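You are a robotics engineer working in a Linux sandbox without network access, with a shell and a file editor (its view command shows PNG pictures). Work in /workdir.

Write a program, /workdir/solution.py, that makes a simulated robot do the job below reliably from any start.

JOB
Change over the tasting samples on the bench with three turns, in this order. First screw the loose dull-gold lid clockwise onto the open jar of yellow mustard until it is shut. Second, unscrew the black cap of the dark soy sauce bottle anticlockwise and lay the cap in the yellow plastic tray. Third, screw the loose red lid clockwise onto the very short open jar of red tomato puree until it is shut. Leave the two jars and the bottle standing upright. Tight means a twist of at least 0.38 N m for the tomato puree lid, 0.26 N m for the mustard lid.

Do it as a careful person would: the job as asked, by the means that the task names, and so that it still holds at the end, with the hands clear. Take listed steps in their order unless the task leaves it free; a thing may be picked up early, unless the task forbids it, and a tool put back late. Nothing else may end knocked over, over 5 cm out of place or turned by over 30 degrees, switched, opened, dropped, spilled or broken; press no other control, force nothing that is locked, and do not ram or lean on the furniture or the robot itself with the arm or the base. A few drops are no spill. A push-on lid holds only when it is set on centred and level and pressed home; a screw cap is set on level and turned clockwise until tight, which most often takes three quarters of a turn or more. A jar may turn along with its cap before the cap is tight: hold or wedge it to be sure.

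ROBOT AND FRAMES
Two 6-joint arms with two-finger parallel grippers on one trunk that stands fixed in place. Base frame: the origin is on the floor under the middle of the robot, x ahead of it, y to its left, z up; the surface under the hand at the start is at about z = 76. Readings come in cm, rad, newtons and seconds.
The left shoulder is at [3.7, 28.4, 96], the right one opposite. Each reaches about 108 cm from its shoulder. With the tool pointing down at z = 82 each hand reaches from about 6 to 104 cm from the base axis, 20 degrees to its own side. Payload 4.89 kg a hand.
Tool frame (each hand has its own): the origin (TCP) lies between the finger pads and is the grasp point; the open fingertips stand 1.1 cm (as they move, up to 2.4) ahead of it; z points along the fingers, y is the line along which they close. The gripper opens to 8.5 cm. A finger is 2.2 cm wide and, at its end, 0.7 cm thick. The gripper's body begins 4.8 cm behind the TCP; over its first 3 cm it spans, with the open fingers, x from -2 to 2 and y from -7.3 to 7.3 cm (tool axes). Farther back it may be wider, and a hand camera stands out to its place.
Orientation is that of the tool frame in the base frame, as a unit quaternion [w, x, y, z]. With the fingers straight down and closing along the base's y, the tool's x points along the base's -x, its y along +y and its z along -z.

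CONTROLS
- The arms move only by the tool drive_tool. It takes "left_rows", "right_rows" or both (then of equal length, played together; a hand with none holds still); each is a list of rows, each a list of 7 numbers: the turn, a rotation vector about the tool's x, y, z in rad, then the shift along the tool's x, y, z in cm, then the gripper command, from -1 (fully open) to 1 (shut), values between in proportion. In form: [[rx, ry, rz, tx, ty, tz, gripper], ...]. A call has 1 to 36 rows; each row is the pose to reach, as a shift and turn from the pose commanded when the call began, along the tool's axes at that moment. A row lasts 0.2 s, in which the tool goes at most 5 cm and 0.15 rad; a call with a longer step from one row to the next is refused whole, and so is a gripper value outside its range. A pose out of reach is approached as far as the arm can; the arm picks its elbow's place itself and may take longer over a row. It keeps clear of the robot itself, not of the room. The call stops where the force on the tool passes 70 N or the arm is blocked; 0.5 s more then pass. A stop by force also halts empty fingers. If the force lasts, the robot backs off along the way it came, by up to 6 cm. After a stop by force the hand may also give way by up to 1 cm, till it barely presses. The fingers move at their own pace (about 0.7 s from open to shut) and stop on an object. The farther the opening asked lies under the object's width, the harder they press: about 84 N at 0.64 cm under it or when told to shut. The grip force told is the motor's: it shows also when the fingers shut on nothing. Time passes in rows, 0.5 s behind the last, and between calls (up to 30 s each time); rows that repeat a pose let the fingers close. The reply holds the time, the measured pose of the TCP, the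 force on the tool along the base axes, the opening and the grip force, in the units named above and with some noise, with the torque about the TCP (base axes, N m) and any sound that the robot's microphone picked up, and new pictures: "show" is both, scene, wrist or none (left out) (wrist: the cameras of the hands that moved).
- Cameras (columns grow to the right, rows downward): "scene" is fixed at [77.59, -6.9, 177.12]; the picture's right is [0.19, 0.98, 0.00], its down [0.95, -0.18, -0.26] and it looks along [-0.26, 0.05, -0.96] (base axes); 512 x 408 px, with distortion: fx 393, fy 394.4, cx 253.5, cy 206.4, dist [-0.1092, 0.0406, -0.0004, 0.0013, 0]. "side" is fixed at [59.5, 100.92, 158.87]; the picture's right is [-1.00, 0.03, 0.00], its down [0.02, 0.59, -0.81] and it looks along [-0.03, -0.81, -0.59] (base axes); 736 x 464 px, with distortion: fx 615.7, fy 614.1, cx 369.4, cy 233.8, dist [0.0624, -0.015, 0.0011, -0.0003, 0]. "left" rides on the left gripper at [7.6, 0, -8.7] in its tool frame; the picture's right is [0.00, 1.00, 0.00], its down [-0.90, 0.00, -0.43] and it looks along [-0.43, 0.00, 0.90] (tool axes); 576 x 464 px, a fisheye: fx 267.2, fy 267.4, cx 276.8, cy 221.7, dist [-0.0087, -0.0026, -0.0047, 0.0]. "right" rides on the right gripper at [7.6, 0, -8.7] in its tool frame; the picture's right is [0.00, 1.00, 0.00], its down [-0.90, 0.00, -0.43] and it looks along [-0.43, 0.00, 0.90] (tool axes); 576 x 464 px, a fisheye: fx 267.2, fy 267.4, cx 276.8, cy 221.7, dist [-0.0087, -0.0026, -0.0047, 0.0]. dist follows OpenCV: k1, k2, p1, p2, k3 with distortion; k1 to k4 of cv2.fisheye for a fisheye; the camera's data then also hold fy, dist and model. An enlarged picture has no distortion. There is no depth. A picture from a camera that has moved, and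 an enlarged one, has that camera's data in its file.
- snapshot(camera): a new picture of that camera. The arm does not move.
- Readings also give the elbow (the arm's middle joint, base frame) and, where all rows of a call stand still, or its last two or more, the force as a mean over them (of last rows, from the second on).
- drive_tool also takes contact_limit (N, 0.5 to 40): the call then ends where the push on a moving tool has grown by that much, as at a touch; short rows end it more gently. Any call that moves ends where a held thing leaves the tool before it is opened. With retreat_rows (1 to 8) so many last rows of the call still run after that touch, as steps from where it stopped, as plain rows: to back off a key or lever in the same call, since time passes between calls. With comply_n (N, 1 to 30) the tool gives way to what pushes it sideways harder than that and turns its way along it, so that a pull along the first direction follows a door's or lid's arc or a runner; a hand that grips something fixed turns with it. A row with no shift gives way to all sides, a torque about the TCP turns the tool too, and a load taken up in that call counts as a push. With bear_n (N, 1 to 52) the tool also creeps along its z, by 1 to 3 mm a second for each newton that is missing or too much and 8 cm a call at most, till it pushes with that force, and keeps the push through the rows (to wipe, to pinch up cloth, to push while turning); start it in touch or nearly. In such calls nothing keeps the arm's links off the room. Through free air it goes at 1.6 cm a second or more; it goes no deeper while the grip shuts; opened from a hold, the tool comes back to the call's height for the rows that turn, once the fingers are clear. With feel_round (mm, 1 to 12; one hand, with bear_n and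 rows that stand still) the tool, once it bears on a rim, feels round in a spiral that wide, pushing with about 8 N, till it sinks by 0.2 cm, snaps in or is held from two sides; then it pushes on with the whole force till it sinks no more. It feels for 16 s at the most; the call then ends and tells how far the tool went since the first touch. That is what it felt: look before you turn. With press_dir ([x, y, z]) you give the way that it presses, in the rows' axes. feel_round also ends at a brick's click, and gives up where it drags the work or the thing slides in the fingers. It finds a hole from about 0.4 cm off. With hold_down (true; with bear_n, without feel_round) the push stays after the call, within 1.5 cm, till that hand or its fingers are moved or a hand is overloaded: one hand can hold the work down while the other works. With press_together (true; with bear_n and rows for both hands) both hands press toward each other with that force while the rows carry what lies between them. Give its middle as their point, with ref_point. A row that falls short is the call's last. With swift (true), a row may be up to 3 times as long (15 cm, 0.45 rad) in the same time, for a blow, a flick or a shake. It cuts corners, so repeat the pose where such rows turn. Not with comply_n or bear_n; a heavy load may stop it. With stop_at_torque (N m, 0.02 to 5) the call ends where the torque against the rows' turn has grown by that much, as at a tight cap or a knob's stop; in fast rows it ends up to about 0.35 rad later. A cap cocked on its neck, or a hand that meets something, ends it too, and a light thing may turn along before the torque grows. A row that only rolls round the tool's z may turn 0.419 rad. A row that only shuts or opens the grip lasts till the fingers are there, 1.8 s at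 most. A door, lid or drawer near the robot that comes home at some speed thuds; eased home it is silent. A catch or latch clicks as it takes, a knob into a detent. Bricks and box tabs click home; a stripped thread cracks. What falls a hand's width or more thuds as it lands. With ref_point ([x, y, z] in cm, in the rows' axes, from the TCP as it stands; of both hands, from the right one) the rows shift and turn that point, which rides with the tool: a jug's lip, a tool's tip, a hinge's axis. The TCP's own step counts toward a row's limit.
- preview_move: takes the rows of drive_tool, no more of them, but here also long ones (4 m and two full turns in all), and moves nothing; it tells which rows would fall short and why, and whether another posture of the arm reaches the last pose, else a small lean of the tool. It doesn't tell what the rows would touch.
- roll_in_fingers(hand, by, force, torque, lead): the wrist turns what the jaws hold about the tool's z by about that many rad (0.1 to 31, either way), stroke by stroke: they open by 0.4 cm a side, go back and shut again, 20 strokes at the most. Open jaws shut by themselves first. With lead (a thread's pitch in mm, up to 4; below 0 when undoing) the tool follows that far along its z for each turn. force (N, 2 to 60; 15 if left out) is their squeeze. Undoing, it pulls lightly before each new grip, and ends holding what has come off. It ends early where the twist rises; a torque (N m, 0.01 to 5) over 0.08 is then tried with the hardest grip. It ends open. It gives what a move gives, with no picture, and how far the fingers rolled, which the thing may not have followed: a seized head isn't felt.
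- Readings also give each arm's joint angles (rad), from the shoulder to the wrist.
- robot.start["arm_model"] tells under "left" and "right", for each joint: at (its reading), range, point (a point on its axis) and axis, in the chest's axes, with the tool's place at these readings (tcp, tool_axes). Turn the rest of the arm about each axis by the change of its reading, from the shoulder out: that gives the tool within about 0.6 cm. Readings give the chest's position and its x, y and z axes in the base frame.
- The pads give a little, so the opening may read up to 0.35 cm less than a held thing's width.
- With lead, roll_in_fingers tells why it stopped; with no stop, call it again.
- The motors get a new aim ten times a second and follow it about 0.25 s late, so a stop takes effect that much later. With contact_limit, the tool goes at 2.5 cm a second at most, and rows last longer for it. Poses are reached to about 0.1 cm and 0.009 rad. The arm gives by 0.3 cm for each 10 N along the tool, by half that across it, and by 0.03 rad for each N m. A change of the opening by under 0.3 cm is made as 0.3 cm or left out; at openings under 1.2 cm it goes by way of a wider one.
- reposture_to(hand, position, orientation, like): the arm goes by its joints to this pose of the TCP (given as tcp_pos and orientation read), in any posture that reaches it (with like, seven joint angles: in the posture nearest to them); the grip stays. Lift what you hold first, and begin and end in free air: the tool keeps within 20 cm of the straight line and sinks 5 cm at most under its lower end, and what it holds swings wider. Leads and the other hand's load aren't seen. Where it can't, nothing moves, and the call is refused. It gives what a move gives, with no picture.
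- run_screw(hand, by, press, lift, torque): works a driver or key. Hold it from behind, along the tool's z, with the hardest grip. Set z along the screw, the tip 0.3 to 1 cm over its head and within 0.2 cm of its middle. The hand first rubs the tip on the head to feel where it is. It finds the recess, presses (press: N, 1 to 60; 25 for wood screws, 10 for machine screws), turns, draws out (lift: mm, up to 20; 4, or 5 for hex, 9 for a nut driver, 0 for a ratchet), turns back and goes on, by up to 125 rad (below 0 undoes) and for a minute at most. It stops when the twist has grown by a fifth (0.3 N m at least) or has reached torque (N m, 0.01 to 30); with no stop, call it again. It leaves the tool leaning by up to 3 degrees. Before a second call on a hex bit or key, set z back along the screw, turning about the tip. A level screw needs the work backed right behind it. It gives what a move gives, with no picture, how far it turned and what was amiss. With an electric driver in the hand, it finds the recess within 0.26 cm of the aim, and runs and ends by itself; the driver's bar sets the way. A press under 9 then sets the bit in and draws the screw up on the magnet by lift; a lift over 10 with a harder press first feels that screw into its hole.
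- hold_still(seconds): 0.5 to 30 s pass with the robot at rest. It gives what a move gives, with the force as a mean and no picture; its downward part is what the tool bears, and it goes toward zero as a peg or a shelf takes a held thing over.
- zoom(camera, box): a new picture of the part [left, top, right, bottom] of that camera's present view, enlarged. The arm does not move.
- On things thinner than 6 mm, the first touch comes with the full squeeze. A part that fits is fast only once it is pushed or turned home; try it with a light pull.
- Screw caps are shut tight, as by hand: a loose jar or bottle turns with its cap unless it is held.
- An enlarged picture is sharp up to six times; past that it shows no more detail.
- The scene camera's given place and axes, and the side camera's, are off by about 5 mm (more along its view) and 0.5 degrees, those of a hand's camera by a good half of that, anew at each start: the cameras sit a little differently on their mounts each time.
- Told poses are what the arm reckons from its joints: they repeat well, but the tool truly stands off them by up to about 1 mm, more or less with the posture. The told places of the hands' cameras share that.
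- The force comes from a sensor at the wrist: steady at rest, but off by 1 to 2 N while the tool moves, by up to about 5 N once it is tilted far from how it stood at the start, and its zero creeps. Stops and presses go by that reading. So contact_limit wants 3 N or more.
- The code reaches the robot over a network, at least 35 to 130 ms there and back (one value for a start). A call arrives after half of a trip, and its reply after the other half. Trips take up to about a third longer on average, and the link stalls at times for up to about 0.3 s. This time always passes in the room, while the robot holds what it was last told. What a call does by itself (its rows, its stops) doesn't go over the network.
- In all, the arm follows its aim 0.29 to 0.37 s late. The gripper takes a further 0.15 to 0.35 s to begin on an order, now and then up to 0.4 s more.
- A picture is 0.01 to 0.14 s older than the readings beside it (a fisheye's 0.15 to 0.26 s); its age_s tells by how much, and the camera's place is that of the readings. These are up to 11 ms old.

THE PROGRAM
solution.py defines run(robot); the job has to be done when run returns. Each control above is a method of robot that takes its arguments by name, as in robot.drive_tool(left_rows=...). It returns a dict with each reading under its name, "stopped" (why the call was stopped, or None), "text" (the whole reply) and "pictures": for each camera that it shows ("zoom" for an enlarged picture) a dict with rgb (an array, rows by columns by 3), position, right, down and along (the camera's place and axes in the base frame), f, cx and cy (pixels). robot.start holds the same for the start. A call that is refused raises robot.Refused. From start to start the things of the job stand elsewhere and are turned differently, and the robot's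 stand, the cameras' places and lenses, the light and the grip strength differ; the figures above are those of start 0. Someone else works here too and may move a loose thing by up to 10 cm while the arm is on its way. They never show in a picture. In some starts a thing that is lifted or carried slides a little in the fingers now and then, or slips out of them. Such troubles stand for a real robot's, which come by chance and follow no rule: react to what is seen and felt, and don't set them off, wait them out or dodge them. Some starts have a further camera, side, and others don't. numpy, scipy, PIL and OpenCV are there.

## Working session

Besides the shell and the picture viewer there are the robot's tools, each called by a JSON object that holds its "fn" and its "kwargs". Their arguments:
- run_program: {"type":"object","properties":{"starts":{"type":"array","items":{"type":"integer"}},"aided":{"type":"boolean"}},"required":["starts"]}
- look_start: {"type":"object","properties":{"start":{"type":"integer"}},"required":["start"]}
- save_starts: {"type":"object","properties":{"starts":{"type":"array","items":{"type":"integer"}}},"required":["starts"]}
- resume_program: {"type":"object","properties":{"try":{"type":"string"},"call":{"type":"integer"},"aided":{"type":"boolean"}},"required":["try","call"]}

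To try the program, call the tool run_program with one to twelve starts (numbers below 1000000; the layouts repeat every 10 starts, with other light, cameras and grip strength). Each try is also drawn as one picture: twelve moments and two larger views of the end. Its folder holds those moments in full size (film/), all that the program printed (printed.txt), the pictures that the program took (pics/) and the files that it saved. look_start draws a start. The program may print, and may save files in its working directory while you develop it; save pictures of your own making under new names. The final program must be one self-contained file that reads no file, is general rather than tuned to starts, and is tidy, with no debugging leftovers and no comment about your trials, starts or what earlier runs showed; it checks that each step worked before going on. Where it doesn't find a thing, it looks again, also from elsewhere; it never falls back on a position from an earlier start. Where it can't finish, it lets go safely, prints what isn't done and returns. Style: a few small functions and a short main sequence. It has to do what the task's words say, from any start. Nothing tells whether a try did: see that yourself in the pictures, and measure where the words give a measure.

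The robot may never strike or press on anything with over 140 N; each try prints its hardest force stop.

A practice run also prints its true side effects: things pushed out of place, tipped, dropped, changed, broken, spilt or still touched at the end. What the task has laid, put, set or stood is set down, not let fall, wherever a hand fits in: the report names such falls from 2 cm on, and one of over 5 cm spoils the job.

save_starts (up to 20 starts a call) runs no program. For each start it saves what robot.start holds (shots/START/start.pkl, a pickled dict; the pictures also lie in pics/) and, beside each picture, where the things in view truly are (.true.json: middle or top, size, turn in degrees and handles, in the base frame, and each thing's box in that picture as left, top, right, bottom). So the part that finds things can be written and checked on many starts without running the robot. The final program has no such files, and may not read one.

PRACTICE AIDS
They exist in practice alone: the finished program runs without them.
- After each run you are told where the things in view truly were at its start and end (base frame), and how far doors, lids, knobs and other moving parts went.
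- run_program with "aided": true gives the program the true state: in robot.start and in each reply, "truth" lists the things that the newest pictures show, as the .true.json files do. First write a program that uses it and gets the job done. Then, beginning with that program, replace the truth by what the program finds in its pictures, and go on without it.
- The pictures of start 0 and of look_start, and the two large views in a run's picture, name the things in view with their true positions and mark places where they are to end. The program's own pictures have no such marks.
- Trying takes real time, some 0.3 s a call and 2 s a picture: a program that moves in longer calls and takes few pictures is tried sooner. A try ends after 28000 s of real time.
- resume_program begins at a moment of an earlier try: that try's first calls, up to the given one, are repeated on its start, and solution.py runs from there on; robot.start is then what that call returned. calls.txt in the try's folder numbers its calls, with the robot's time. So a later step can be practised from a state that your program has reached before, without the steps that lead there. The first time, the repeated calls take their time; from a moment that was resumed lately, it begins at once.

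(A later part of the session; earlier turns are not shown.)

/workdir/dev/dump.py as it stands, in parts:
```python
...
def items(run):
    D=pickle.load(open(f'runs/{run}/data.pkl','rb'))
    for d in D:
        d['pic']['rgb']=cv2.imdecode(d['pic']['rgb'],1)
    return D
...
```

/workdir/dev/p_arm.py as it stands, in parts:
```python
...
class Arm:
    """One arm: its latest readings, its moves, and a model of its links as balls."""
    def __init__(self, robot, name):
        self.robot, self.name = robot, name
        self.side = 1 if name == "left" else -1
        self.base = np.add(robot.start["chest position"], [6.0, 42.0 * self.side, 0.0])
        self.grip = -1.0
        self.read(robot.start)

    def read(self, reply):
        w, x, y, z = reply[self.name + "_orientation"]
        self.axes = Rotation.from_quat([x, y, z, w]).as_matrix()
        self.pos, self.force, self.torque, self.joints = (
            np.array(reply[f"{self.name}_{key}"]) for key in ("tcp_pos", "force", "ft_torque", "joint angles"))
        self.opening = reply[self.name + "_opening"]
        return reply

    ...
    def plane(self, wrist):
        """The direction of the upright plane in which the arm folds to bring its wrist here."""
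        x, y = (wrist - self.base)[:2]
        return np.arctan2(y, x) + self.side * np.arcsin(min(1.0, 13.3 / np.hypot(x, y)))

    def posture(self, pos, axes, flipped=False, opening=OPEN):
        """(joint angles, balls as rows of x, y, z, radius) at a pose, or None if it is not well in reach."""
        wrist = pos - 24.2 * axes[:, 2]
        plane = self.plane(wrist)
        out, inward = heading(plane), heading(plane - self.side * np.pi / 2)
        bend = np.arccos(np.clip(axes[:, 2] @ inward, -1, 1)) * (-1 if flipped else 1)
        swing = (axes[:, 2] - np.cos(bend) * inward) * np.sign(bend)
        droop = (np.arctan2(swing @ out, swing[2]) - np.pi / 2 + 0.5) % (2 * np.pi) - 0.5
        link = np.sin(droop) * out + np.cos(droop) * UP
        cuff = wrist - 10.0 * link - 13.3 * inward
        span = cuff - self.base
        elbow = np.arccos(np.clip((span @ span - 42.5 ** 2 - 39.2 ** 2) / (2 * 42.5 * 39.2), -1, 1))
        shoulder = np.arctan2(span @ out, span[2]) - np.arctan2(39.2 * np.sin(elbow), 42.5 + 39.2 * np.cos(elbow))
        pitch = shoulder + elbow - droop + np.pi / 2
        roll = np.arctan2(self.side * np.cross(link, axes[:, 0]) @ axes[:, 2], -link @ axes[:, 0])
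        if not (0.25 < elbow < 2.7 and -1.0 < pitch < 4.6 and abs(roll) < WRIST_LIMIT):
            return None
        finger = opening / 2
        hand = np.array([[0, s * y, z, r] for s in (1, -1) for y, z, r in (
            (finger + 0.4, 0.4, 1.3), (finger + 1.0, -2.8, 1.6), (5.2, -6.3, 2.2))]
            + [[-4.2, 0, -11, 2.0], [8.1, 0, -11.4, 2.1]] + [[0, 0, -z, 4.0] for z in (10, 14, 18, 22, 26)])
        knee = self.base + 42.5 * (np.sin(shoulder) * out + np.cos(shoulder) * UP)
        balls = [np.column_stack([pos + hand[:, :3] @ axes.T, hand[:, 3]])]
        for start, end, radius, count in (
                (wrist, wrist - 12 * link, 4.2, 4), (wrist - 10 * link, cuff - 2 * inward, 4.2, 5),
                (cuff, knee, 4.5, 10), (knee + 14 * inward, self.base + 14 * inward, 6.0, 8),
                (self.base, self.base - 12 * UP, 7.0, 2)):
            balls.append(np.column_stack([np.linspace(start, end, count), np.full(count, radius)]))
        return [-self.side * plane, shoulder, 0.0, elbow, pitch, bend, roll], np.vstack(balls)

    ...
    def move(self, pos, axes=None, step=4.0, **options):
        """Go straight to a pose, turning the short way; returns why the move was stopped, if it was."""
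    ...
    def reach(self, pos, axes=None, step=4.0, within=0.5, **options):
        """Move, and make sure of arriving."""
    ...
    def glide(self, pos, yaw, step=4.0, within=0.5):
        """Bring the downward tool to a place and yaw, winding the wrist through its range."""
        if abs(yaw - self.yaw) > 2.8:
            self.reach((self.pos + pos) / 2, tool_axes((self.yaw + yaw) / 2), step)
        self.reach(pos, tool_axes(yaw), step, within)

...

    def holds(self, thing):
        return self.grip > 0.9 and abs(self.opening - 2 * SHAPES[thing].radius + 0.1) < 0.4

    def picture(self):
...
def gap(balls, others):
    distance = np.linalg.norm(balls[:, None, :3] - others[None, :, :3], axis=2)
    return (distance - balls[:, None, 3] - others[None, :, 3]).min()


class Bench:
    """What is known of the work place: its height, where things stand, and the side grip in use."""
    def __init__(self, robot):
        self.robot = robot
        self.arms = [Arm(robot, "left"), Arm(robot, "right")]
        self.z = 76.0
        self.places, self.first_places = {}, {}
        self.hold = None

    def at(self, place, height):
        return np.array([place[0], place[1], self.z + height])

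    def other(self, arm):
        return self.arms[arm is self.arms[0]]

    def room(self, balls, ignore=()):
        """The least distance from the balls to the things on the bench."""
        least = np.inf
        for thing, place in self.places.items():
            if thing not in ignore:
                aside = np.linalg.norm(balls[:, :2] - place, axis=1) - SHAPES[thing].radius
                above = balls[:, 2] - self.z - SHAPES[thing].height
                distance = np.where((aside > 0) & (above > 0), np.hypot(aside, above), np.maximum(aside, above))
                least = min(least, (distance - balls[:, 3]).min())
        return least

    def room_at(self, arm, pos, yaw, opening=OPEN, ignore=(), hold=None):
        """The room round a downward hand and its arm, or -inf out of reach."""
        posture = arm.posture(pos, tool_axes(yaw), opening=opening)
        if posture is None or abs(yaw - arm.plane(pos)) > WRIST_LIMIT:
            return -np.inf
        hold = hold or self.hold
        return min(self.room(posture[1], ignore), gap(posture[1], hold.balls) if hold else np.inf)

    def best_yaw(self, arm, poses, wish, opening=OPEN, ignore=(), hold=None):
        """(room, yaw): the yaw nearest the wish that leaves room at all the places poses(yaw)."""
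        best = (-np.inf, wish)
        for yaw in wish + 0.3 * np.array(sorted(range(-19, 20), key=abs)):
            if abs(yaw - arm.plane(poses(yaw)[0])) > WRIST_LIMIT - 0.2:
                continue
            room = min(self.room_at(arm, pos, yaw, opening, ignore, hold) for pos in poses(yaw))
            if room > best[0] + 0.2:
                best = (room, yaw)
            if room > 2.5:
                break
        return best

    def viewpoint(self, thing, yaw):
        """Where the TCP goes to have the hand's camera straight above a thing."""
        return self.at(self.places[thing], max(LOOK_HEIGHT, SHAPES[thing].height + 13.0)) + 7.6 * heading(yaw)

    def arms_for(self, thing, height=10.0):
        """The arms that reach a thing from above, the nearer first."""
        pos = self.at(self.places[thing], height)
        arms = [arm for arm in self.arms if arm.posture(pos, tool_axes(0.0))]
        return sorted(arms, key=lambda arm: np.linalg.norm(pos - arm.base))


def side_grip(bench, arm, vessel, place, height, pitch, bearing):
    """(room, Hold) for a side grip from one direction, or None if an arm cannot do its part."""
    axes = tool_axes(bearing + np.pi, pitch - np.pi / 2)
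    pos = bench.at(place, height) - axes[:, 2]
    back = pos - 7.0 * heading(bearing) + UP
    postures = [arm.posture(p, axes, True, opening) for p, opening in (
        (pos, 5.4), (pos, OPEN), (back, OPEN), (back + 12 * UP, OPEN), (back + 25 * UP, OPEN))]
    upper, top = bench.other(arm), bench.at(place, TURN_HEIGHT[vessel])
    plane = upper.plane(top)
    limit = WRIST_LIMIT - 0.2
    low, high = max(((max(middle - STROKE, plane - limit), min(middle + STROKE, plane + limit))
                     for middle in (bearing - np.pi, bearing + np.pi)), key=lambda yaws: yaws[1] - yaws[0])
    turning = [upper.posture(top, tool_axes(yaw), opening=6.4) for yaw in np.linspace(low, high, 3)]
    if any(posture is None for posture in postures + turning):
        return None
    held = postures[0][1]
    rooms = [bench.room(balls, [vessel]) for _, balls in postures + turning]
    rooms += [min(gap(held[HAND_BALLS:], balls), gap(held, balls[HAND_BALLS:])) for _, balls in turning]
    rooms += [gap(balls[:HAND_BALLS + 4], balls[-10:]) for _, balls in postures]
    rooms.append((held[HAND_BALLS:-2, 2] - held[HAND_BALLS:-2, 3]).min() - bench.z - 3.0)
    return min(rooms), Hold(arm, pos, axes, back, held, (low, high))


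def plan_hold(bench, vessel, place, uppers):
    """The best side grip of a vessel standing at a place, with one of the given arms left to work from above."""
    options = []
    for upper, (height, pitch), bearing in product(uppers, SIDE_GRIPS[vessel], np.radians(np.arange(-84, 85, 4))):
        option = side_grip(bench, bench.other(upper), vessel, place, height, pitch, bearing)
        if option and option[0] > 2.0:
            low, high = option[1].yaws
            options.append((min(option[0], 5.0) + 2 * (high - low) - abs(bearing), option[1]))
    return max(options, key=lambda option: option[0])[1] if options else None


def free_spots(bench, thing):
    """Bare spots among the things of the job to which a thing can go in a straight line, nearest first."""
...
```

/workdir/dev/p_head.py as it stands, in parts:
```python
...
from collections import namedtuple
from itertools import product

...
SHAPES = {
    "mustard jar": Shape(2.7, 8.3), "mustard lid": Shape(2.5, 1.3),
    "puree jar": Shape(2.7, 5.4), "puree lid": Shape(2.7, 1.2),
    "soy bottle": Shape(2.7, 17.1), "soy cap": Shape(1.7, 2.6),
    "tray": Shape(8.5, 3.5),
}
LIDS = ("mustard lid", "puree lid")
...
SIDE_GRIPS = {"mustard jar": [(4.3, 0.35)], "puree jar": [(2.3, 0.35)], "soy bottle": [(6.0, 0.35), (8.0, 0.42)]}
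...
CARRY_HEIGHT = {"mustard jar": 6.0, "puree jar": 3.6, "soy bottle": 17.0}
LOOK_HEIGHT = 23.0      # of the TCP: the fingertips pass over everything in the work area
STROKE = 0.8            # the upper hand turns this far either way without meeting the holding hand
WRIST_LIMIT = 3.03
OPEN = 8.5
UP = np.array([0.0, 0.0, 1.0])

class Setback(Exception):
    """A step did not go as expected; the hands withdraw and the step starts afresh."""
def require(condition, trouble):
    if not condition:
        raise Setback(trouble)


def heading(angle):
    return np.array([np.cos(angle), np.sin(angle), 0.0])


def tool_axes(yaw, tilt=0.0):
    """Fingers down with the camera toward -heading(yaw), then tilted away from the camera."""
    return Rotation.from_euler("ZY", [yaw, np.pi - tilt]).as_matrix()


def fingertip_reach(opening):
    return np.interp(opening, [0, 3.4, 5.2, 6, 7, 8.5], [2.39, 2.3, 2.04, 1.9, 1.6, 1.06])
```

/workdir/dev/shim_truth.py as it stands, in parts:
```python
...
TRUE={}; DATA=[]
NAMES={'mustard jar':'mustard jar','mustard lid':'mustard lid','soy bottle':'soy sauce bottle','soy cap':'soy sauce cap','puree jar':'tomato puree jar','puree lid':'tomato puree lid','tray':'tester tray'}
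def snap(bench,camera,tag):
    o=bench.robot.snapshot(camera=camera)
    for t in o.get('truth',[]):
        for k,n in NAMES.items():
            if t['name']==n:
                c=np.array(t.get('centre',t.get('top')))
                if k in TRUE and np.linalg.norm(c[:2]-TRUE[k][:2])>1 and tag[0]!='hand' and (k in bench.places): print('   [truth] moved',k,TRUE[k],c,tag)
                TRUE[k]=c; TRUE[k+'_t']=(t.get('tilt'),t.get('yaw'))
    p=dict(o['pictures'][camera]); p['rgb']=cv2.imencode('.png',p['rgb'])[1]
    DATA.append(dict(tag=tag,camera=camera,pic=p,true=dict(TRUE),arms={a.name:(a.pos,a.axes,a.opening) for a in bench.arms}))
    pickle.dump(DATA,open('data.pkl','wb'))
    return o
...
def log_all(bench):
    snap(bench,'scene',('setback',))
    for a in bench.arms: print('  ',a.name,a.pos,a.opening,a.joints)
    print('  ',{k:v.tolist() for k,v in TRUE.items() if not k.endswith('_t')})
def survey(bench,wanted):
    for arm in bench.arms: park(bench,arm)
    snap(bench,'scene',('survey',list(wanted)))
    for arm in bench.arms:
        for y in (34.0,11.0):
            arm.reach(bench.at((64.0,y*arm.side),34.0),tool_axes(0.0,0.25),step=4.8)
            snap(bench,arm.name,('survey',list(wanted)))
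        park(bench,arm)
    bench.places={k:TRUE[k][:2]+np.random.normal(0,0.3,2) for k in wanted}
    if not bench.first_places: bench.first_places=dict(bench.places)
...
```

```bash
cd /workdir && cp dev/p_job.py dev/old_job1.py && cp dev/p_arm.py dev/old_arm1.py && python3 - <<'EOF'
p='dev/p_arm.py'; s=open(p).read()
s=s.replace('''    turning = [upper.posture(top, tool_axes(yaw), opening=6.4) for yaw in np.linspace(low, high, 3)]
''','''    turning = [upper.posture(top + rise * UP, tool_axes(yaw), opening=6.4)
               for yaw, rise in ((low, 0), (high, 0), ((low + high) / 2, 0), (high, 9))]
''')
s=s.replace('''        self.grip = -1.0
''','''        self.grip, self.load = -1.0, None
''')
s=s.replace('''    def holds(self, thing):
        return self.grip > 0.9 and abs(self.opening - 2 * SHAPES[thing].radius + 0.1) < 0.4
''','''    def grasp(self, thing, slack=0.4):
        self.set_opening(0)
        require(abs(self.opening - 2 * SHAPES[thing].radius + 0.1) < slack, f"the fingers missed the {thing}")

    def release(self):
        self.load = None
        self.set_opening(self.opening + 1.2)
''')
s=s.replace('''        self.hold = None

''','''        self.wanted = [thing for thing in SHAPES if thing != "soy cap"]
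        self.hold = None

''',1)
open(p,'w').write(s)
EOF
cat > dev/p_job.py <<'EOF'

# ---------------------------------------------------------------- handling

def park(bench, arm):
    """Take an empty hand up and out to its own side."""
    pos = bench.at((38.0, 48.0 * arm.side), 36.0)
    if np.linalg.norm(arm.pos - pos) > 1.0:
        for rise in np.arange(bench.z + 28.0 - arm.pos[2], 0.0, -2.0):
            if arm.posture(arm.pos + rise * UP, tool_axes(arm.plane(arm.pos))):
                arm.reach(arm.pos + rise * UP)
                break
        arm.glide(pos, 0.0)


def travel(bench, arm, pos, yaw):
    """Go up, across and down to a place by the lowest way that leaves room for the arm and its load."""
    def room(start, end):
        least = np.inf
        for part in np.linspace(0, 1, int(np.linalg.norm(end - start) / 3) + 6):
            point = start + part * (end - start)
            least = min(least, bench.room_at(arm, point, arm.yaw + part * (yaw - arm.yaw), arm.opening))
            if arm.load:
                least = min(least, bench.room(np.array([[*(point + 0.3 * UP), 2.7]])))
        return least

    levels = bench.z + np.array([7.0, 10.0, 14.0, 18.0, 23.0, 27.0])
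    ways = {(max(arm.pos[2], first), max(pos[2], last)) for first, last in product(levels, levels)}
    best = (-np.inf, None, None)
    for first, last in sorted(ways, key=sum):
        start, end = np.array([*arm.pos[:2], first]), np.array([*pos[:2], last])
        best = max(best, (room(start, end), start, end), key=lambda way: way[0])
        if best[0] > (2.0 if arm.load else 3.0):
            break
    require(best[0] > 0.5, f"the {arm.name} hand has no free way")
    step = 3.0 if arm.load else 4.5
    if best[1][2] > arm.pos[2] + 0.3:
        arm.reach(best[1], step=step)
    arm.glide(best[2], yaw, step)
    if best[2][2] > pos[2] + 0.3:
        arm.reach(pos, step=step)


def touch_down(arm, lowest):
    """Sink slowly until the hand or its load touches; returns the height of the fingertips."""
    stopped = arm.move(np.array([*arm.pos[:2], lowest]), step=0.15, contact_limit=4)
    require(stopped, f"the {arm.name} hand felt nothing under it")
    require(not arm.load or arm.opening > 2.0, f"the {arm.load} slipped out")
    return arm.pos[2] - fingertip_reach(arm.opening)


def approach(bench, arm, thing, height, wish, onward=None):
    """Find a thing exactly and bring the open hand above it, turned so that it has room to grip at a height."""
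    pinpoint(bench, arm, thing)
    place, opening = bench.places[thing], max(2 * SHAPES[thing].radius + 1.6, 5.8)
    way = np.linspace(place, place if onward is None else onward, 1 if onward is None else 6)
    poses = [bench.at(p, height) for p in way] + [bench.at(place, height + 6.0)]
    room, yaw = bench.best_yaw(arm, poses, wish, opening, [thing])
    require(room > 0.3, f"there is no room to grip the {thing}")
    arm.set_opening(opening)
    travel(bench, arm, bench.at(place, height + 5.0), yaw)
    arm.glide(bench.at(place, height + 3.0), yaw, within=0.1)


def pick_up(bench, arm, thing, wish):
    """Take a lid or cap off the bench, with the fingertips just above its lower edge."""
    approach(bench, arm, thing, 2.2, wish)
    floor = touch_down(arm, bench.z + 0.5)
    require(abs(floor - bench.z) < 0.7, f"a finger came down on something beside the {thing}")
    if thing in LIDS:
        bench.z = floor
    height = floor - bench.z + fingertip_reach(2 * SHAPES[thing].radius) + 0.15
    arm.reach(bench.at(bench.places.pop(thing), height), within=0.06)
    arm.grasp(thing, 0.4 if thing in LIDS else 1.0)
    arm.load = thing
    arm.reach(arm.pos + 3.0 * UP, step=1.0)


def put_down(bench, arm):
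    """Set what the hand holds down where it is, and let go."""
    touch_down(arm, bench.z + 1.0)
    bench.places[arm.load] = arm.pos[:2].copy()
    arm.release()
    arm.reach(arm.pos + 6.0 * UP, step=2.0)


def lay_at(bench, arm, spot):
    """Carry the held lid or cap to a spot and lay it down."""
    poses = [bench.at(spot, 3.0), bench.at(spot, 9.0)]
    travel(bench, arm, bench.at(spot, 7.0), bench.best_yaw(arm, poses, arm.yaw, arm.opening + 1.2)[1])
    put_down(bench, arm)


def shift(bench, vessel, spot):
    """Move a vessel to another spot, barely lifted."""
    arms = [arm for arm in bench.arms_for(vessel) if arm.posture(bench.at(spot, 20.0), tool_axes(0.0))]
    require(arms, f"no hand can move the {vessel}")
    arm, height = arms[0], CARRY_HEIGHT[vessel]
    approach(bench, arm, vessel, height, arm.yaw, spot)
    start = bench.places[vessel]
    arm.reach(bench.at(start, height), step=0.6, contact_limit=5)
    arm.grasp("soy cap" if vessel == "soy bottle" else vessel, 0.7)
    arm.load = vessel
    way = np.array([[*bench.at(p, 0.0), SHAPES[vessel].radius] for p in np.linspace(start, spot, 20)])
    lift = 0.6 if bench.room(way, [vessel]) > 0.8 else 2.0
    arm.reach(bench.at(start, height + lift), step=0.5)
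    arm.reach(bench.at(spot, height + lift), step=1.5)
    put_down(bench, arm)
    park(bench, arm)


def prepare(bench, vessel, errand):
    """Plan the side grip, first moving the vessel to a roomier spot if it needs one.

    The hand that works from above must also reach the thing named as its errand."""
    uppers = bench.arms_for(errand, 7.0)
    hold = plan_hold(bench, vessel, bench.places[vessel], uppers, 2.0)
    if hold:
        return hold
    for spot in free_spots(bench, vessel):
        hold = plan_hold(bench, vessel, spot, uppers, 2.6)
        if hold:
            shift(bench, vessel, spot)
            return hold
    raise Setback(f"no way was found to hold the {vessel}")


def ready_pose(bench, hold):
    """The pose of a side grip, swung round the shoulder to the arm's own side and drawn in and up."""
    arm = hold.arm
    wrist = bench.at((36.0, 34.0 * arm.side), 38.0)
    swing = arm.plane(wrist) - arm.plane(hold.pos - HAND_LENGTH * hold.axes[:, 2])
    axes = Rotation.from_rotvec(swing * UP).as_matrix() @ hold.axes
    return wrist + HAND_LENGTH * axes[:, 2], axes


def take_hold(bench, hold, vessel):
    """Grip a vessel from the side, making sure on the way that it is still in its place."""
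    arm = hold.arm
    nudge = np.append(bench.places[vessel] - (hold.pos + hold.axes[:, 2])[:2], 0.0)
    require(np.linalg.norm(nudge) < 2.0, f"the {vessel} is not where the grip was planned")
    arm.set_opening(OPEN)
    arm.swing_to(*ready_pose(bench, hold), flipped=True)
    bench.hold = hold
    arm.reach(hold.back + 25.0 * UP, hold.axes)
    for rise in (14.0, 0.0):
        arm.reach(hold.back + nudge + rise * UP, hold.axes, step=3.0)
        confirm(bench, arm, vessel)
    arm.reach(hold.pos + nudge, hold.axes, step=0.6, within=0.12, contact_limit=6)
    arm.grasp(vessel)


def let_go(bench):
    """Open the side grip, back away, and park that arm."""
    hold, arm = bench.hold, bench.hold.arm
    arm.set_opening(OPEN)
    if arm.pos[2] < hold.back[2] + 0.5:
        arm.reach(arm.pos + hold.back - hold.pos, step=1.5)
    arm.reach(np.array([*arm.pos[:2], max(arm.pos[2], hold.back[2] + 25.0)]))
    arm.reach(*ready_pose(bench, hold))
    arm.swing_to(bench.at((38.0, 48.0 * arm.side), 36.0), tool_axes(0.0))
    bench.hold = None


def clear_hands(bench):
    """Set down whatever is held, and withdraw both hands."""
    for arm in bench.arms:
        if bench.hold and arm is bench.hold.arm:
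            continue
        if arm.load:
            arm.drive([np.zeros(6)] * 5)
        if arm.load in SIDE_GRIPS and arm.opening > 2.0:
            put_down(bench, arm)
        elif arm.load and arm.opening > 2.0:
            lay_at(bench, arm, resting_spot(bench, arm))
        elif arm.grip > 0.9:
            arm.release()
        park(bench, arm)
    if bench.hold:
        let_go(bench)


# ---------------------------------------------------------------- lids

def regrip(arm, lid, pos, yaw):
    arm.set_opening(2 * SHAPES[lid].radius + 1.0)
    arm.glide(pos, yaw, within=0.1)
    arm.grasp(lid)


def grip_by_feel(bench, arm, vessel, lid):
    """Feel for the top of the lid on the held vessel and grip it to suit; returns how far it stands proud."""
    radius, height = SHAPES[lid]
    place, rim = arm.pos[:2], bench.z + SHAPES[vessel].height
    arm.reach(np.array([*place, rim + 5.0]), step=1.5, within=0.1)
    arm.set_opening(1.2 * radius)
    top = touch_down(arm, rim + 1.5)
    arm.reach(arm.pos + 0.8 * UP)
    arm.set_opening(2 * radius + 1.4)
    arm.reach(np.array([*place, top - min(height - 0.15, 2.1) + fingertip_reach(2 * radius)]),
              step=0.5, within=0.07, contact_limit=6)
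    arm.grasp(lid)
    log('top %.2f' % (top - rim), dict(text=''), arm)
    return top - rim


def bear_and_turn(arm, angle, free):
    """Press lightly and turn clockwise, giving way to any side load; returns the twist then felt.

    free is the force and twist that the sensor read with the hand in the air."""
    load = arm.axes.T @ (arm.force - free[0])
    give = np.clip(0.015 * load[:2], -0.15, 0.15)
    arm.drive([[0, 0, angle * part, *(give * part), 0] for part in (0.5, 1.0)], bear_n=7)
    return arm.torque[2] - free[1]


def seat(bench, arm, jar, lid):
    """Set the held lid level on the neck of the held jar; returns what the force sensor read in the air.

    The lid may have slid in the fingers, so it is let go on the jar and its height there is felt."""
    above = bench.at(bench.places[jar], SHAPES[jar].height + 3.8)
    travel(bench, arm, above + 1.5 * UP, bench.hold.yaws[1])
    lid_in_hand(bench, arm, lid)
    arm.glide(above, bench.hold.yaws[1], within=0.08)
    arm.drive([np.zeros(6)] * 3)
    require(arm.opening > 2.0, f"the {lid} slipped out")
    free = (arm.force, arm.torque[2])
    for _ in range(4):
        reply = arm.drive([np.zeros(6)] * 15, bear_n=10, feel_round=5)
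        log('feel', reply, arm)
        for _ in range(2):
            bear_and_turn(arm, 0.0, free)
        arm.release()
        proud = grip_by_feel(bench, arm, jar, lid)
        require(proud > 0.15, f"the {lid} is not on the jar")
        if proud < SHAPES[lid].height - 0.3:
            return free
    raise Setback(f"the {lid} does not sink onto the neck")


def screw_tight(bench, arm, lid, tight, free):
    """Turn the seated lid clockwise, in shorter turns as it gets snug, until it takes the twist."""
    low, high = bench.hold.yaws
    turned, step, twist = 0.0, 0.25, 0.0
    while twist < tight:
        require(turned < 16.0, f"the thread of the {lid} does not take")
        if arm.yaw - low < step / 2:
            regrip(arm, lid, arm.pos, high)
        twist = bear_and_turn(arm, step, free)
        turned += step
        if twist > 0.15:
            step = 0.05
    log('screw %.2f %.2f' % (turned, twist), dict(stopped='', text=''), arm)
    require(turned > 2.5, f"the {lid} is cocked")
    arm.release()


def take_off(bench, arm, vessel, lid):
    """Turn the lid of the held vessel anticlockwise, stroke by stroke, until it follows a light pull."""
    low, high = bench.hold.yaws
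    above = bench.at(bench.places[vessel], SHAPES[vessel].height + 5.5)
    travel(bench, arm, above, low)
    arm.glide(above, low, within=0.1)
    grip_by_feel(bench, arm, vessel, lid)
    for _ in range(int(25 / (high - low))):
        angles = np.linspace(0, arm.yaw - high, 18)[1:]
        arm.drive([[0, 0, angle, 0, 0, 0.3 * angle / (2 * np.pi)] for angle in angles])
        pos = arm.pos
        if not arm.move(pos + 0.8 * UP, step=0.1, contact_limit=6) and arm.opening > 2.0:
            arm.load = lid
            if lid not in bench.wanted:
                bench.wanted.append(lid)
            arm.reach(arm.pos + 3.5 * UP, step=0.5, contact_limit=8)
            log('off after %d' % _, dict(text=''), arm)
            return
        regrip(arm, lid, pos, low)
    raise Setback(f"the {lid} does not come off")


# ---------------------------------------------------------------- the three turns

def wait_aside(bench, arm, hold):
    """Keep the held lid low over the bench and out of the way of the arm that comes to hold the jar."""
    coming = np.vstack([hold.balls, hold.arm.posture(hold.back + 25 * UP, hold.axes, flipped=True)[1]])
    for y in np.linspace(arm.pos[1], 58.0 * arm.side, 16):
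        pos = bench.at((arm.pos[0], y), 7.0)
        room, yaw = bench.best_yaw(arm, [pos], hold.yaws[1], arm.opening)
        if room > 2.5 and gap(arm.posture(pos, tool_axes(yaw))[1], coming) > 8.0:
            return travel(bench, arm, pos, yaw)
    raise Setback("the hands are in each other's way")


def shut_jar(bench, jar, lid, twist):
    on_bench = lid in bench.places
    hold = prepare(bench, jar, lid if on_bench else jar)
    arm = bench.other(hold.arm)
    pinpoint(bench, arm, jar)
    if on_bench:
        pick_up(bench, arm, lid, hold.yaws[1])
        lid_in_hand(bench, arm, lid)
        wait_aside(bench, arm, hold)
        take_hold(bench, hold, jar)
    else:
        park(bench, arm)
        take_hold(bench, hold, jar)
        take_off(bench, arm, jar, lid)
    free = seat(bench, arm, jar, lid)
    screw_tight(bench, arm, lid, twist, free)
    bench.wanted.remove(lid)


def uncap_bottle(bench, bottle, cap, tray):
    if cap in bench.wanted:
        require(cap in bench.places, f"the {cap} was not found")
        arms = [arm for arm in bench.arms_for(cap) if arm in bench.arms_for(tray, 7.0)]
        require(arms, f"no hand reaches both the {cap} and the {tray}")
        arm = arms[0]
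        pick_up(bench, arm, cap, arm.yaw)
    else:
        hold = prepare(bench, bottle, tray)
        arm = bench.other(hold.arm)
        take_hold(bench, hold, bottle)
        pinpoint(bench, arm, bottle)
        take_off(bench, arm, bottle, cap)
    lid_in_hand(bench, arm, cap)
    pinpoint(bench, arm, tray)
    lid_in_hand(bench, arm, cap)
    lay_at(bench, arm, bench.places[tray])
    look_in_tray(bench, arm, cap)
    bench.wanted.remove(cap)
    del bench.places[cap]


def persist(bench, step, vessel, *details):
    """Look round and try a step, afresh after each setback; returns whether it was done."""
    for _ in range(6):
        try:
            clear_hands(bench)
            survey(bench)
            require(vessel in bench.places and "tray" in bench.places, f"the {vessel} or the tray was not found")
            step(bench, vessel, *details)
            return True
        except (Setback, bench.robot.Refused) as trouble:
            print("Setback:", trouble)
            log_all(bench)
    return False


def run(robot):
    bench = Bench(robot)
    steps = [("shut the mustard", shut_jar, "mustard jar", "mustard lid", 0.42),
             ("lay the soy cap in the tray", uncap_bottle, "soy bottle", "soy cap", "tray"),
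             ("shut the tomato puree", shut_jar, "puree jar", "puree lid", 0.58)]
    while steps and persist(bench, *steps[0][1:]):
        steps.pop(0)
    clear_hands(bench)
    survey(bench)
    for name, *_ in steps:
        print("Not done:", name)
EOF
python3 - <<'EOF'
p='/workdir/dev/p_arm.py'; s=open(p).read()
a=s.index("    def best_yaw("); b=s.index("    def viewpoint(")
s=s[:a]+'''    def best_yaw(self, arm, places, wish, opening=OPEN, ignore=(), ahead=0.0):
        """(room, yaw): the yaw nearest the wish that leaves room at all the places.

        With ahead, the TCP stands so far from each place, on the side away from the camera."""
        best = (-np.inf, wish)
        for yaw in wish + 0.3 * np.array(sorted(range(-19, 20), key=abs)):
            poses = [place + ahead * heading(yaw) for place in places]
            if abs(yaw - arm.plane(poses[0])) < WRIST_LIMIT - 0.2:
                room = min(self.room_at(arm, pos, yaw, opening, ignore) for pos in poses)
                if room > best[0] + 0.2:
                    best = (room, yaw)
                if room > 2.5:
                    break
        return best

'''+s[s.index("    def arms_for("):]
s=s.replace('''ignore=(), hold=None):
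        """The room round''','''ignore=()):
        """The room round''')
s=s.replace('''        hold = hold or self.hold
        return min(self.room(posture[1], ignore), gap(posture[1], hold.balls) if hold else np.inf)''','''        return min(self.room(posture[1], ignore), gap(posture[1], self.hold.balls) if self.hold else np.inf)''')
s=s.replace("def plan_hold(bench, vessel, place, uppers):","def plan_hold(bench, vessel, place, uppers, room):").replace("option[0] > 2.0:","option[0] > room:")
s=s.replace("pos - 24.2 * axes","pos - HAND_LENGTH * axes")
s+='''

def resting_spot(bench, arm):
    """The nearest bare spot among the things of the job where a hand can lay its load."""
    corners = np.array(list(bench.first_places.values()))
    spots = [np.mean(three, axis=0) for three in combinations_with_replacement(corners, 3)]
    for spot in sorted(spots, key=lambda spot: np.linalg.norm(spot - arm.pos[:2])):
        if (bench.room(np.array([[*bench.at(spot, 0.0), 2.7]])) > 3.0
                and bench.best_yaw(arm, [bench.at(spot, 3.0), bench.at(spot, 9.0)], arm.yaw)[0] > 1.5):
            return spot
    raise Setback(f"there is no room to lay the {arm.load} down")
'''
open(p,'w').write(s)
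p='/workdir/dev/p_head.py'; s=open(p).read()
s=s.replace("from itertools import product","from itertools import combinations_with_replacement, product")
s=s.replace("WRIST_LIMIT = 3.03\n","WRIST_LIMIT = 3.03\nHAND_LENGTH = 24.2\n")
open(p,'w').write(s)
p='/workdir/dev/shim_truth.py'; s=open(p).read()
a=s.index("def survey(")
s=s[:a]+'''def survey(bench):
    wanted=bench.wanted
    for arm in bench.arms: park(bench,arm)
    for arm in bench.arms:
        for y in (34.0,11.0):
            arm.reach(bench.at((64.0,y*arm.side),34.0),tool_axes(0.0,0.25),step=4.8)
            snap(bench,arm.name,('survey',list(wanted)))
        park(bench,arm)
    bench.places={k:TRUE[k][:2]+np.random.normal(0,0.3,2) for k in wanted if k not in LIDS or TRUE[k][2]<78}
    if not bench.first_places: bench.first_places=dict(bench.places)
def look_down(bench,arm,thing,wish):
    above=bench.at(bench.places[thing],max(LOOK_HEIGHT,SHAPES[thing].height+13.0))
    room,yaw=bench.best_yaw(arm,[above],wish,ahead=7.6)
    require(room>1,'no viewpoint')
    travel(bench,arm,above+7.6*heading(yaw),yaw)
    snap(bench,arm.name,('pin',thing,bench.places[thing]))
    require(np.linalg.norm(TRUE[thing][:2]-bench.places[thing])<2,'MOVED '+thing)
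    return yaw
def pinpoint(bench,arm,thing):
    yaw=look_down(bench,arm,thing,arm.yaw)
    if not getattr(arm,'cal',0): look_down(bench,arm,thing,yaw+(np.pi if yaw<arm.plane(arm.pos) else -np.pi))
    arm.cal=1
    bench.places[thing]=TRUE[thing][:2]+np.random.normal(0,0.07,2)
def confirm(bench,arm,thing):
    snap(bench,arm.name,('again',thing)); require(np.linalg.norm(TRUE[thing][:2]-bench.places[thing])<1.5,'MOVED '+thing)
def lid_in_hand(bench,arm,lid):
    snap(bench,arm.name,('hand',lid)); o=arm.axes.T@(TRUE[lid]-arm.pos); (np.hypot(*o[:2])>0.2 or TRUE[lid+'_t'][0]>1 or o[2]<1.2) and print('   in hand',lid,np.round(o,2),TRUE[lid+'_t'],arm.opening)
def look_in_tray(bench,arm,cap):
    look_down(bench,arm,cap,arm.yaw)
'''
s=s.replace("print('   [truth] moved',k,TRUE[k],c,tag)","print('   [truth] moved',k,TRUE[k],c,tag[0])")
s=s.replace('''    for a in bench.arms: print('  ',a.name,a.pos,a.opening,a.joints)
    print('  ',{k:v.tolist() for k,v in TRUE.items() if not k.endswith('_t')})''','''    print('  ',[(a.pos.tolist(),a.opening) for a in bench.arms])''')
open(p,'w').write(s)
EOF
cat > dev/fake.py <<'EOF'
"""Kinematic stand-in for the robot: tests the planning logic on perturbed layouts."""
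import sys,time,pickle,json,glob,io,contextlib
for f in ('p_head','p_arm','shim_truth','p_job'): exec(open(f'dev/{f}.py').read())
class Refused(Exception): pass
class Fake:
    Refused=Refused
    def __init__(s,st): s.start=st
WORST=[]
def drive(self,rows,**o):
    b=B[0]
    for r in rows:
        r=np.array(r,float); pos=self.pos+self.axes@r[3:6]; ax=self.axes@Rotation.from_rotvec(r[:3]).as_matrix()
        P=self.posture(pos,ax,self.flip,self.opening)
        if not self.flip:
            self._yaw+=(np.arctan2(-ax[0,1],ax[1,1])-self._yaw+np.pi)%(2*np.pi)-np.pi
        if P is None: WORST.append(('unreach',self.name,np.round(pos).tolist(),self.flip)); continue
        o_=b.other(self); Q=o_.posture(o_.pos,o_.axes,o_.flip,o_.opening)
        if Q and min(gap(P[1][13:],Q[1]),gap(P[1],Q[1][13:]))<1.0: WORST.append(('arms',self.name,np.round(pos).tolist()))
        near=[k for k,v in b.places.items() if np.linalg.norm(v-pos[:2])<2.5]
        if b.room(P[1],near+([self.target] if self.flip else []))<0: WORST.append(('things',self.name,np.round(pos).tolist()))
    self.pos,self.axes=pos,ax
    return dict(stopped=None,text='')
Arm.drive=drive; Arm.flip=False; Arm._yaw=0.0; Arm.yaw=property(lambda s:s._yaw)
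def swing_to(self,pos,axes,flipped=False): self.pos,self.axes,self.flip,self._yaw=pos,axes,flipped,0.0
Arm.swing_to=swing_to
def set_opening(self,w): self.grip=1-2*w/OPEN; self.opening=w
Arm.set_opening=set_opening
def grasp(self,t,slack=0): self.grip=1; self.opening=2*SHAPES[t].radius; self.target=t
Arm.grasp=grasp
_th=take_hold
def take_hold(b,h,v): h.arm.target=v; _th(b,h,v)
def touch_down(arm,lowest):
    b=B[0]
    if arm.load:
        z=b.z+CARRY_HEIGHT.get(arm.load,2.8 if arm.load=='soy cap' else 2.2); TRUE[arm.load]=np.array([*arm.pos[:2],76.6])
    elif lowest<b.z+1: z=b.z+fingertip_reach(arm.opening)
    else: z=lowest-1.5+(0.6 if lowest<b.z+15 else 0)+fingertip_reach(arm.opening)
    arm.move(np.array([*arm.pos[:2],z])); return z-fingertip_reach(arm.opening)
def snap(*a): pass
def log(*a): pass
def log_all(*a): pass
def lid_in_hand(*a): pass
def screw_tight(b,arm,*a): arm.glide(arm.pos,b.hold.yaws[np.random.randint(2)]); arm.release()
_sh=shift
SH=[]
def shift(b,v,s): SH.append((v[:3],int(np.linalg.norm(s-b.places[v])))); _sh(b,v,s)
_B=Bench.__init__; B=[None]
def binit(s,r): _B(s,r); B[0]=s
Bench.__init__=binit
def one(s,move,rng):
    st=pickle.load(open(f'shots/{s}/start.pkl','rb')); th={}
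    for f in glob.glob(f'shots/{s}/pics/*.true.json'):
        for t in json.load(open(f))['things']: th[t['name']]=t
    TRUE.clear(); TRUE.update({k:np.array(th[n].get('centre',th[n].get('top'))) for k,n in NAMES.items()})
    edge=TRUE['mustard lid'][0]-10; what=''
    while move:
        k=rng.choice([k for k in SHAPES if k!='soy cap']); a=rng.uniform(0,7); p=TRUE[k]+rng.uniform(4,10)*heading(a)
        if p[0]>edge+SHAPES[k].radius+0.5 and all(np.linalg.norm((p-TRUE[j])[:2])>SHAPES[k].radius+SHAPES[j].radius+1 for j in SHAPES if j not in(k,'soy cap')):
            TRUE[k]=p; what=f'{k} {np.round(p[:2],1)}'; break
    WORST.clear(); SH.clear(); out=io.StringIO(); t=time.time()
    with contextlib.redirect_stdout(out):
        try: run(Fake(st))
        except Setback as e: print('CRASH',e)
    txt=out.getvalue().strip().split('\n'); txt=[x for x in dict.fromkeys(txt) if x]
    if txt or WORST or not move: print(s,what,SH,txt,len(WORST),WORST[:2],round(time.time()-t))
    return bool(txt)
if __name__=='__main__':
    n=int(sys.argv[1]); bad=0
    for i in range(n):
        np.random.seed(i); bad+=one(i%10,i>=10,np.random.default_rng(i))
    print('bad',bad,'of',n)
EOF
timeout 560 python3 dev/fake.py 60
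```

```text
0  [] [] 0 [] 1
1  [] [] 0 [] 1
2  [] [] 0 [] 1
3  [] [] 0 [] 1
4  [] ["Setback: the hands are in each other's way"] 0 [] 1
5  [] [] 0 [] 1
6  [('soy', 4), ('pur', 11)] [] 4 [('things', 'left', [68.0, 3.0, 94.0]), ('things', 'right', [65.0, -33.0, 80.0])] 2
7  [] [] 0 [] 1
8  [('mus', 8)] ["Setback: the hands are in each other's way", 'Not done: shut the tomato puree'] 1 [('things', 'left', [80.0, 27.0, 84.0])] 2
9  [('pur', 23)] [] 3 [('things', 'right', [61.0, -42.0, 82.0]), ('things', 'right', [62.0, -41.0, 82.0])] 1
1 mustard jar [54.3 11.1] [('mus', 12)] [] 3 [('things', 'left', [55.0, 8.0, 83.0]), ('things', 'left', [55.0, 7.0, 83.0])] 2
3 tray [97.5 20.2] [] ['Setback: no way was found to hold the soy bottle', 'Not done: lay the soy cap in the tray', 'Not done: shut the tomato puree'] 0 [] 1
6 puree lid [ 50.5 -28.4] [('soy', 4)] [] 1 [('things', 'left', [68.0, 3.0, 94.0])] 1
8 tray [96.1 22.6] [('mus', 4)] ['Setback: no way was found to hold the soy bottle', 'Not done: lay the soy cap in the tray', 'Not done: shut the tomato puree'] 1 [('things', 'left', [81.0, 27.0, 83.0])] 1
9 puree lid [ 65.5 -32.9] [('mus', 4), ('pur', 24)] [] 6 [('things', 'left', [75.0, 2.0, 83.0]), ('things', 'left', [74.0, 2.0, 83.0])] 2
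6 tray [72.1 31.5] [('pur', 16)] [] 3 [('things', 'right', [65.0, -33.0, 80.0]), ('things', 'right', [65.0, -31.0, 80.0])] 2
8 puree lid [ 73.6 -34.8] [('mus', 8)] ["Setback: the hands are in each other's way", 'Not done: shut the tomato puree'] 1 [('things', 'left', [81.0, 27.0, 84.0])] 2
9 tray [77.  30.1] [('mus', 4), ('pur', 23)] [] 6 [('things', 'left', [74.0, 3.0, 83.0]), ('things', 'left', [73.0, 2.0, 83.0])] 2
2 puree jar [ 66.8 -17.3] [('pur', 4)] [] 1 [('things', 'right', [64.0, -17.0, 80.0])] 1
5 mustard jar [62.1 10.8] [('mus', 7), ('mus', 7), ('mus', 8), ('mus', 7), ('mus', 8), ('mus', 8)] ['Setback: there is no room to grip the mustard jar', 'Not done: shut the mustard', 'Not done: lay the soy cap in the tray', 'Not done: shut the tomato puree'] 0 [] 7
6 puree jar [ 56.8 -40.7] [('soy', 4), ('pur', 23)] [] 6 [('things', 'left', [67.0, 5.0, 94.0]), ('things', 'left', [68.0, 5.0, 94.0])] 1
8 mustard lid [63.5 28.2] [('mus', 8)] ["Setback: the hands are in each other's way", 'Setback: no way was found to hold the puree jar', 'Not done: shut the tomato puree'] 0 [] 2
9 tray [79.6 30. ] [('pur', 20)] [] 3 [('things', 'right', [61.0, -42.0, 82.0]), ('things', 'right', [62.0, -41.0, 82.0])] 1
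0 puree lid [ 56.4 -38.6] [('pur', 15)] ["Setback: the hands are in each other's way", 'Not done: shut the tomato puree'] 3 [('things', 'right', [63.0, -16.0, 80.0]), ('things', 'right', [62.0, -17.0, 80.0])] 4
4 soy bottle [67.7  6.7] [] ["Setback: the hands are in each other's way"] 0 [] 2
5 puree lid [ 60.8 -33. ] [('mus', 4)] [] 3 [('things', 'left', [71.0, 14.0, 83.0]), ('things', 'left', [71.0, 16.0, 83.0])] 1
6 puree lid [ 59.8 -26.1] [('soy', 4), ('pur', 24)] ['Setback: no way was found to hold the puree jar'] 4 [('things', 'left', [67.0, 3.0, 94.0]), ('things', 'right', [65.0, -33.0, 82.0])] 3
7 mustard jar [91.7  6.3] [('mus', 4), ('mus', 4), ('mus', 4), ('mus', 8), ('mus', 4), ('mus', 4)] ['Setback: no hand can move the mustard jar', 'Not done: shut the mustard', 'Not done: lay the soy cap in the tray', 'Not done: shut the tomato puree'] 0 [] 3
8 mustard jar [79.3 21.8] [] ["Setback: the hands are in each other's way", 'Setback: no way was found to hold the puree jar', 'Not done: shut the tomato puree'] 0 [] 1
9 mustard jar [73.2 -1.2] [('pur', 24)] [] 3 [('things', 'right', [61.0, -43.0, 82.0]), ('things', 'right', [62.0, -41.0, 82.0])] 1
0 soy bottle [55.6 -8.3] [] ['Setback: no way was found to hold the puree jar', 'Not done: shut the tomato puree'] 0 [] 7
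5 tray [78.  31.8] [('mus', 3)] [] 3 [('things', 'left', [73.0, 14.0, 83.0]), ('things', 'left', [73.0, 15.0, 83.0])] 2
6 puree jar [ 74.2 -34.2] [('soy', 4), ('pur', 4)] [] 4 [('things', 'left', [67.0, 3.0, 94.0]), ('things', 'right', [75.0, -32.0, 80.0])] 1
8 puree lid [ 70.4 -34.7] [('mus', 4)] ["Setback: the hands are in each other's way", 'Not done: shut the tomato puree'] 1 [('things', 'left', [80.0, 27.0, 84.0])] 1
9 soy bottle [76.  12.4] [('mus', 8), ('pur', 20)] [] 5 [('things', 'left', [74.0, 3.0, 83.0]), ('things', 'left', [73.0, 3.0, 83.0])] 2
bad 14 of 60
```

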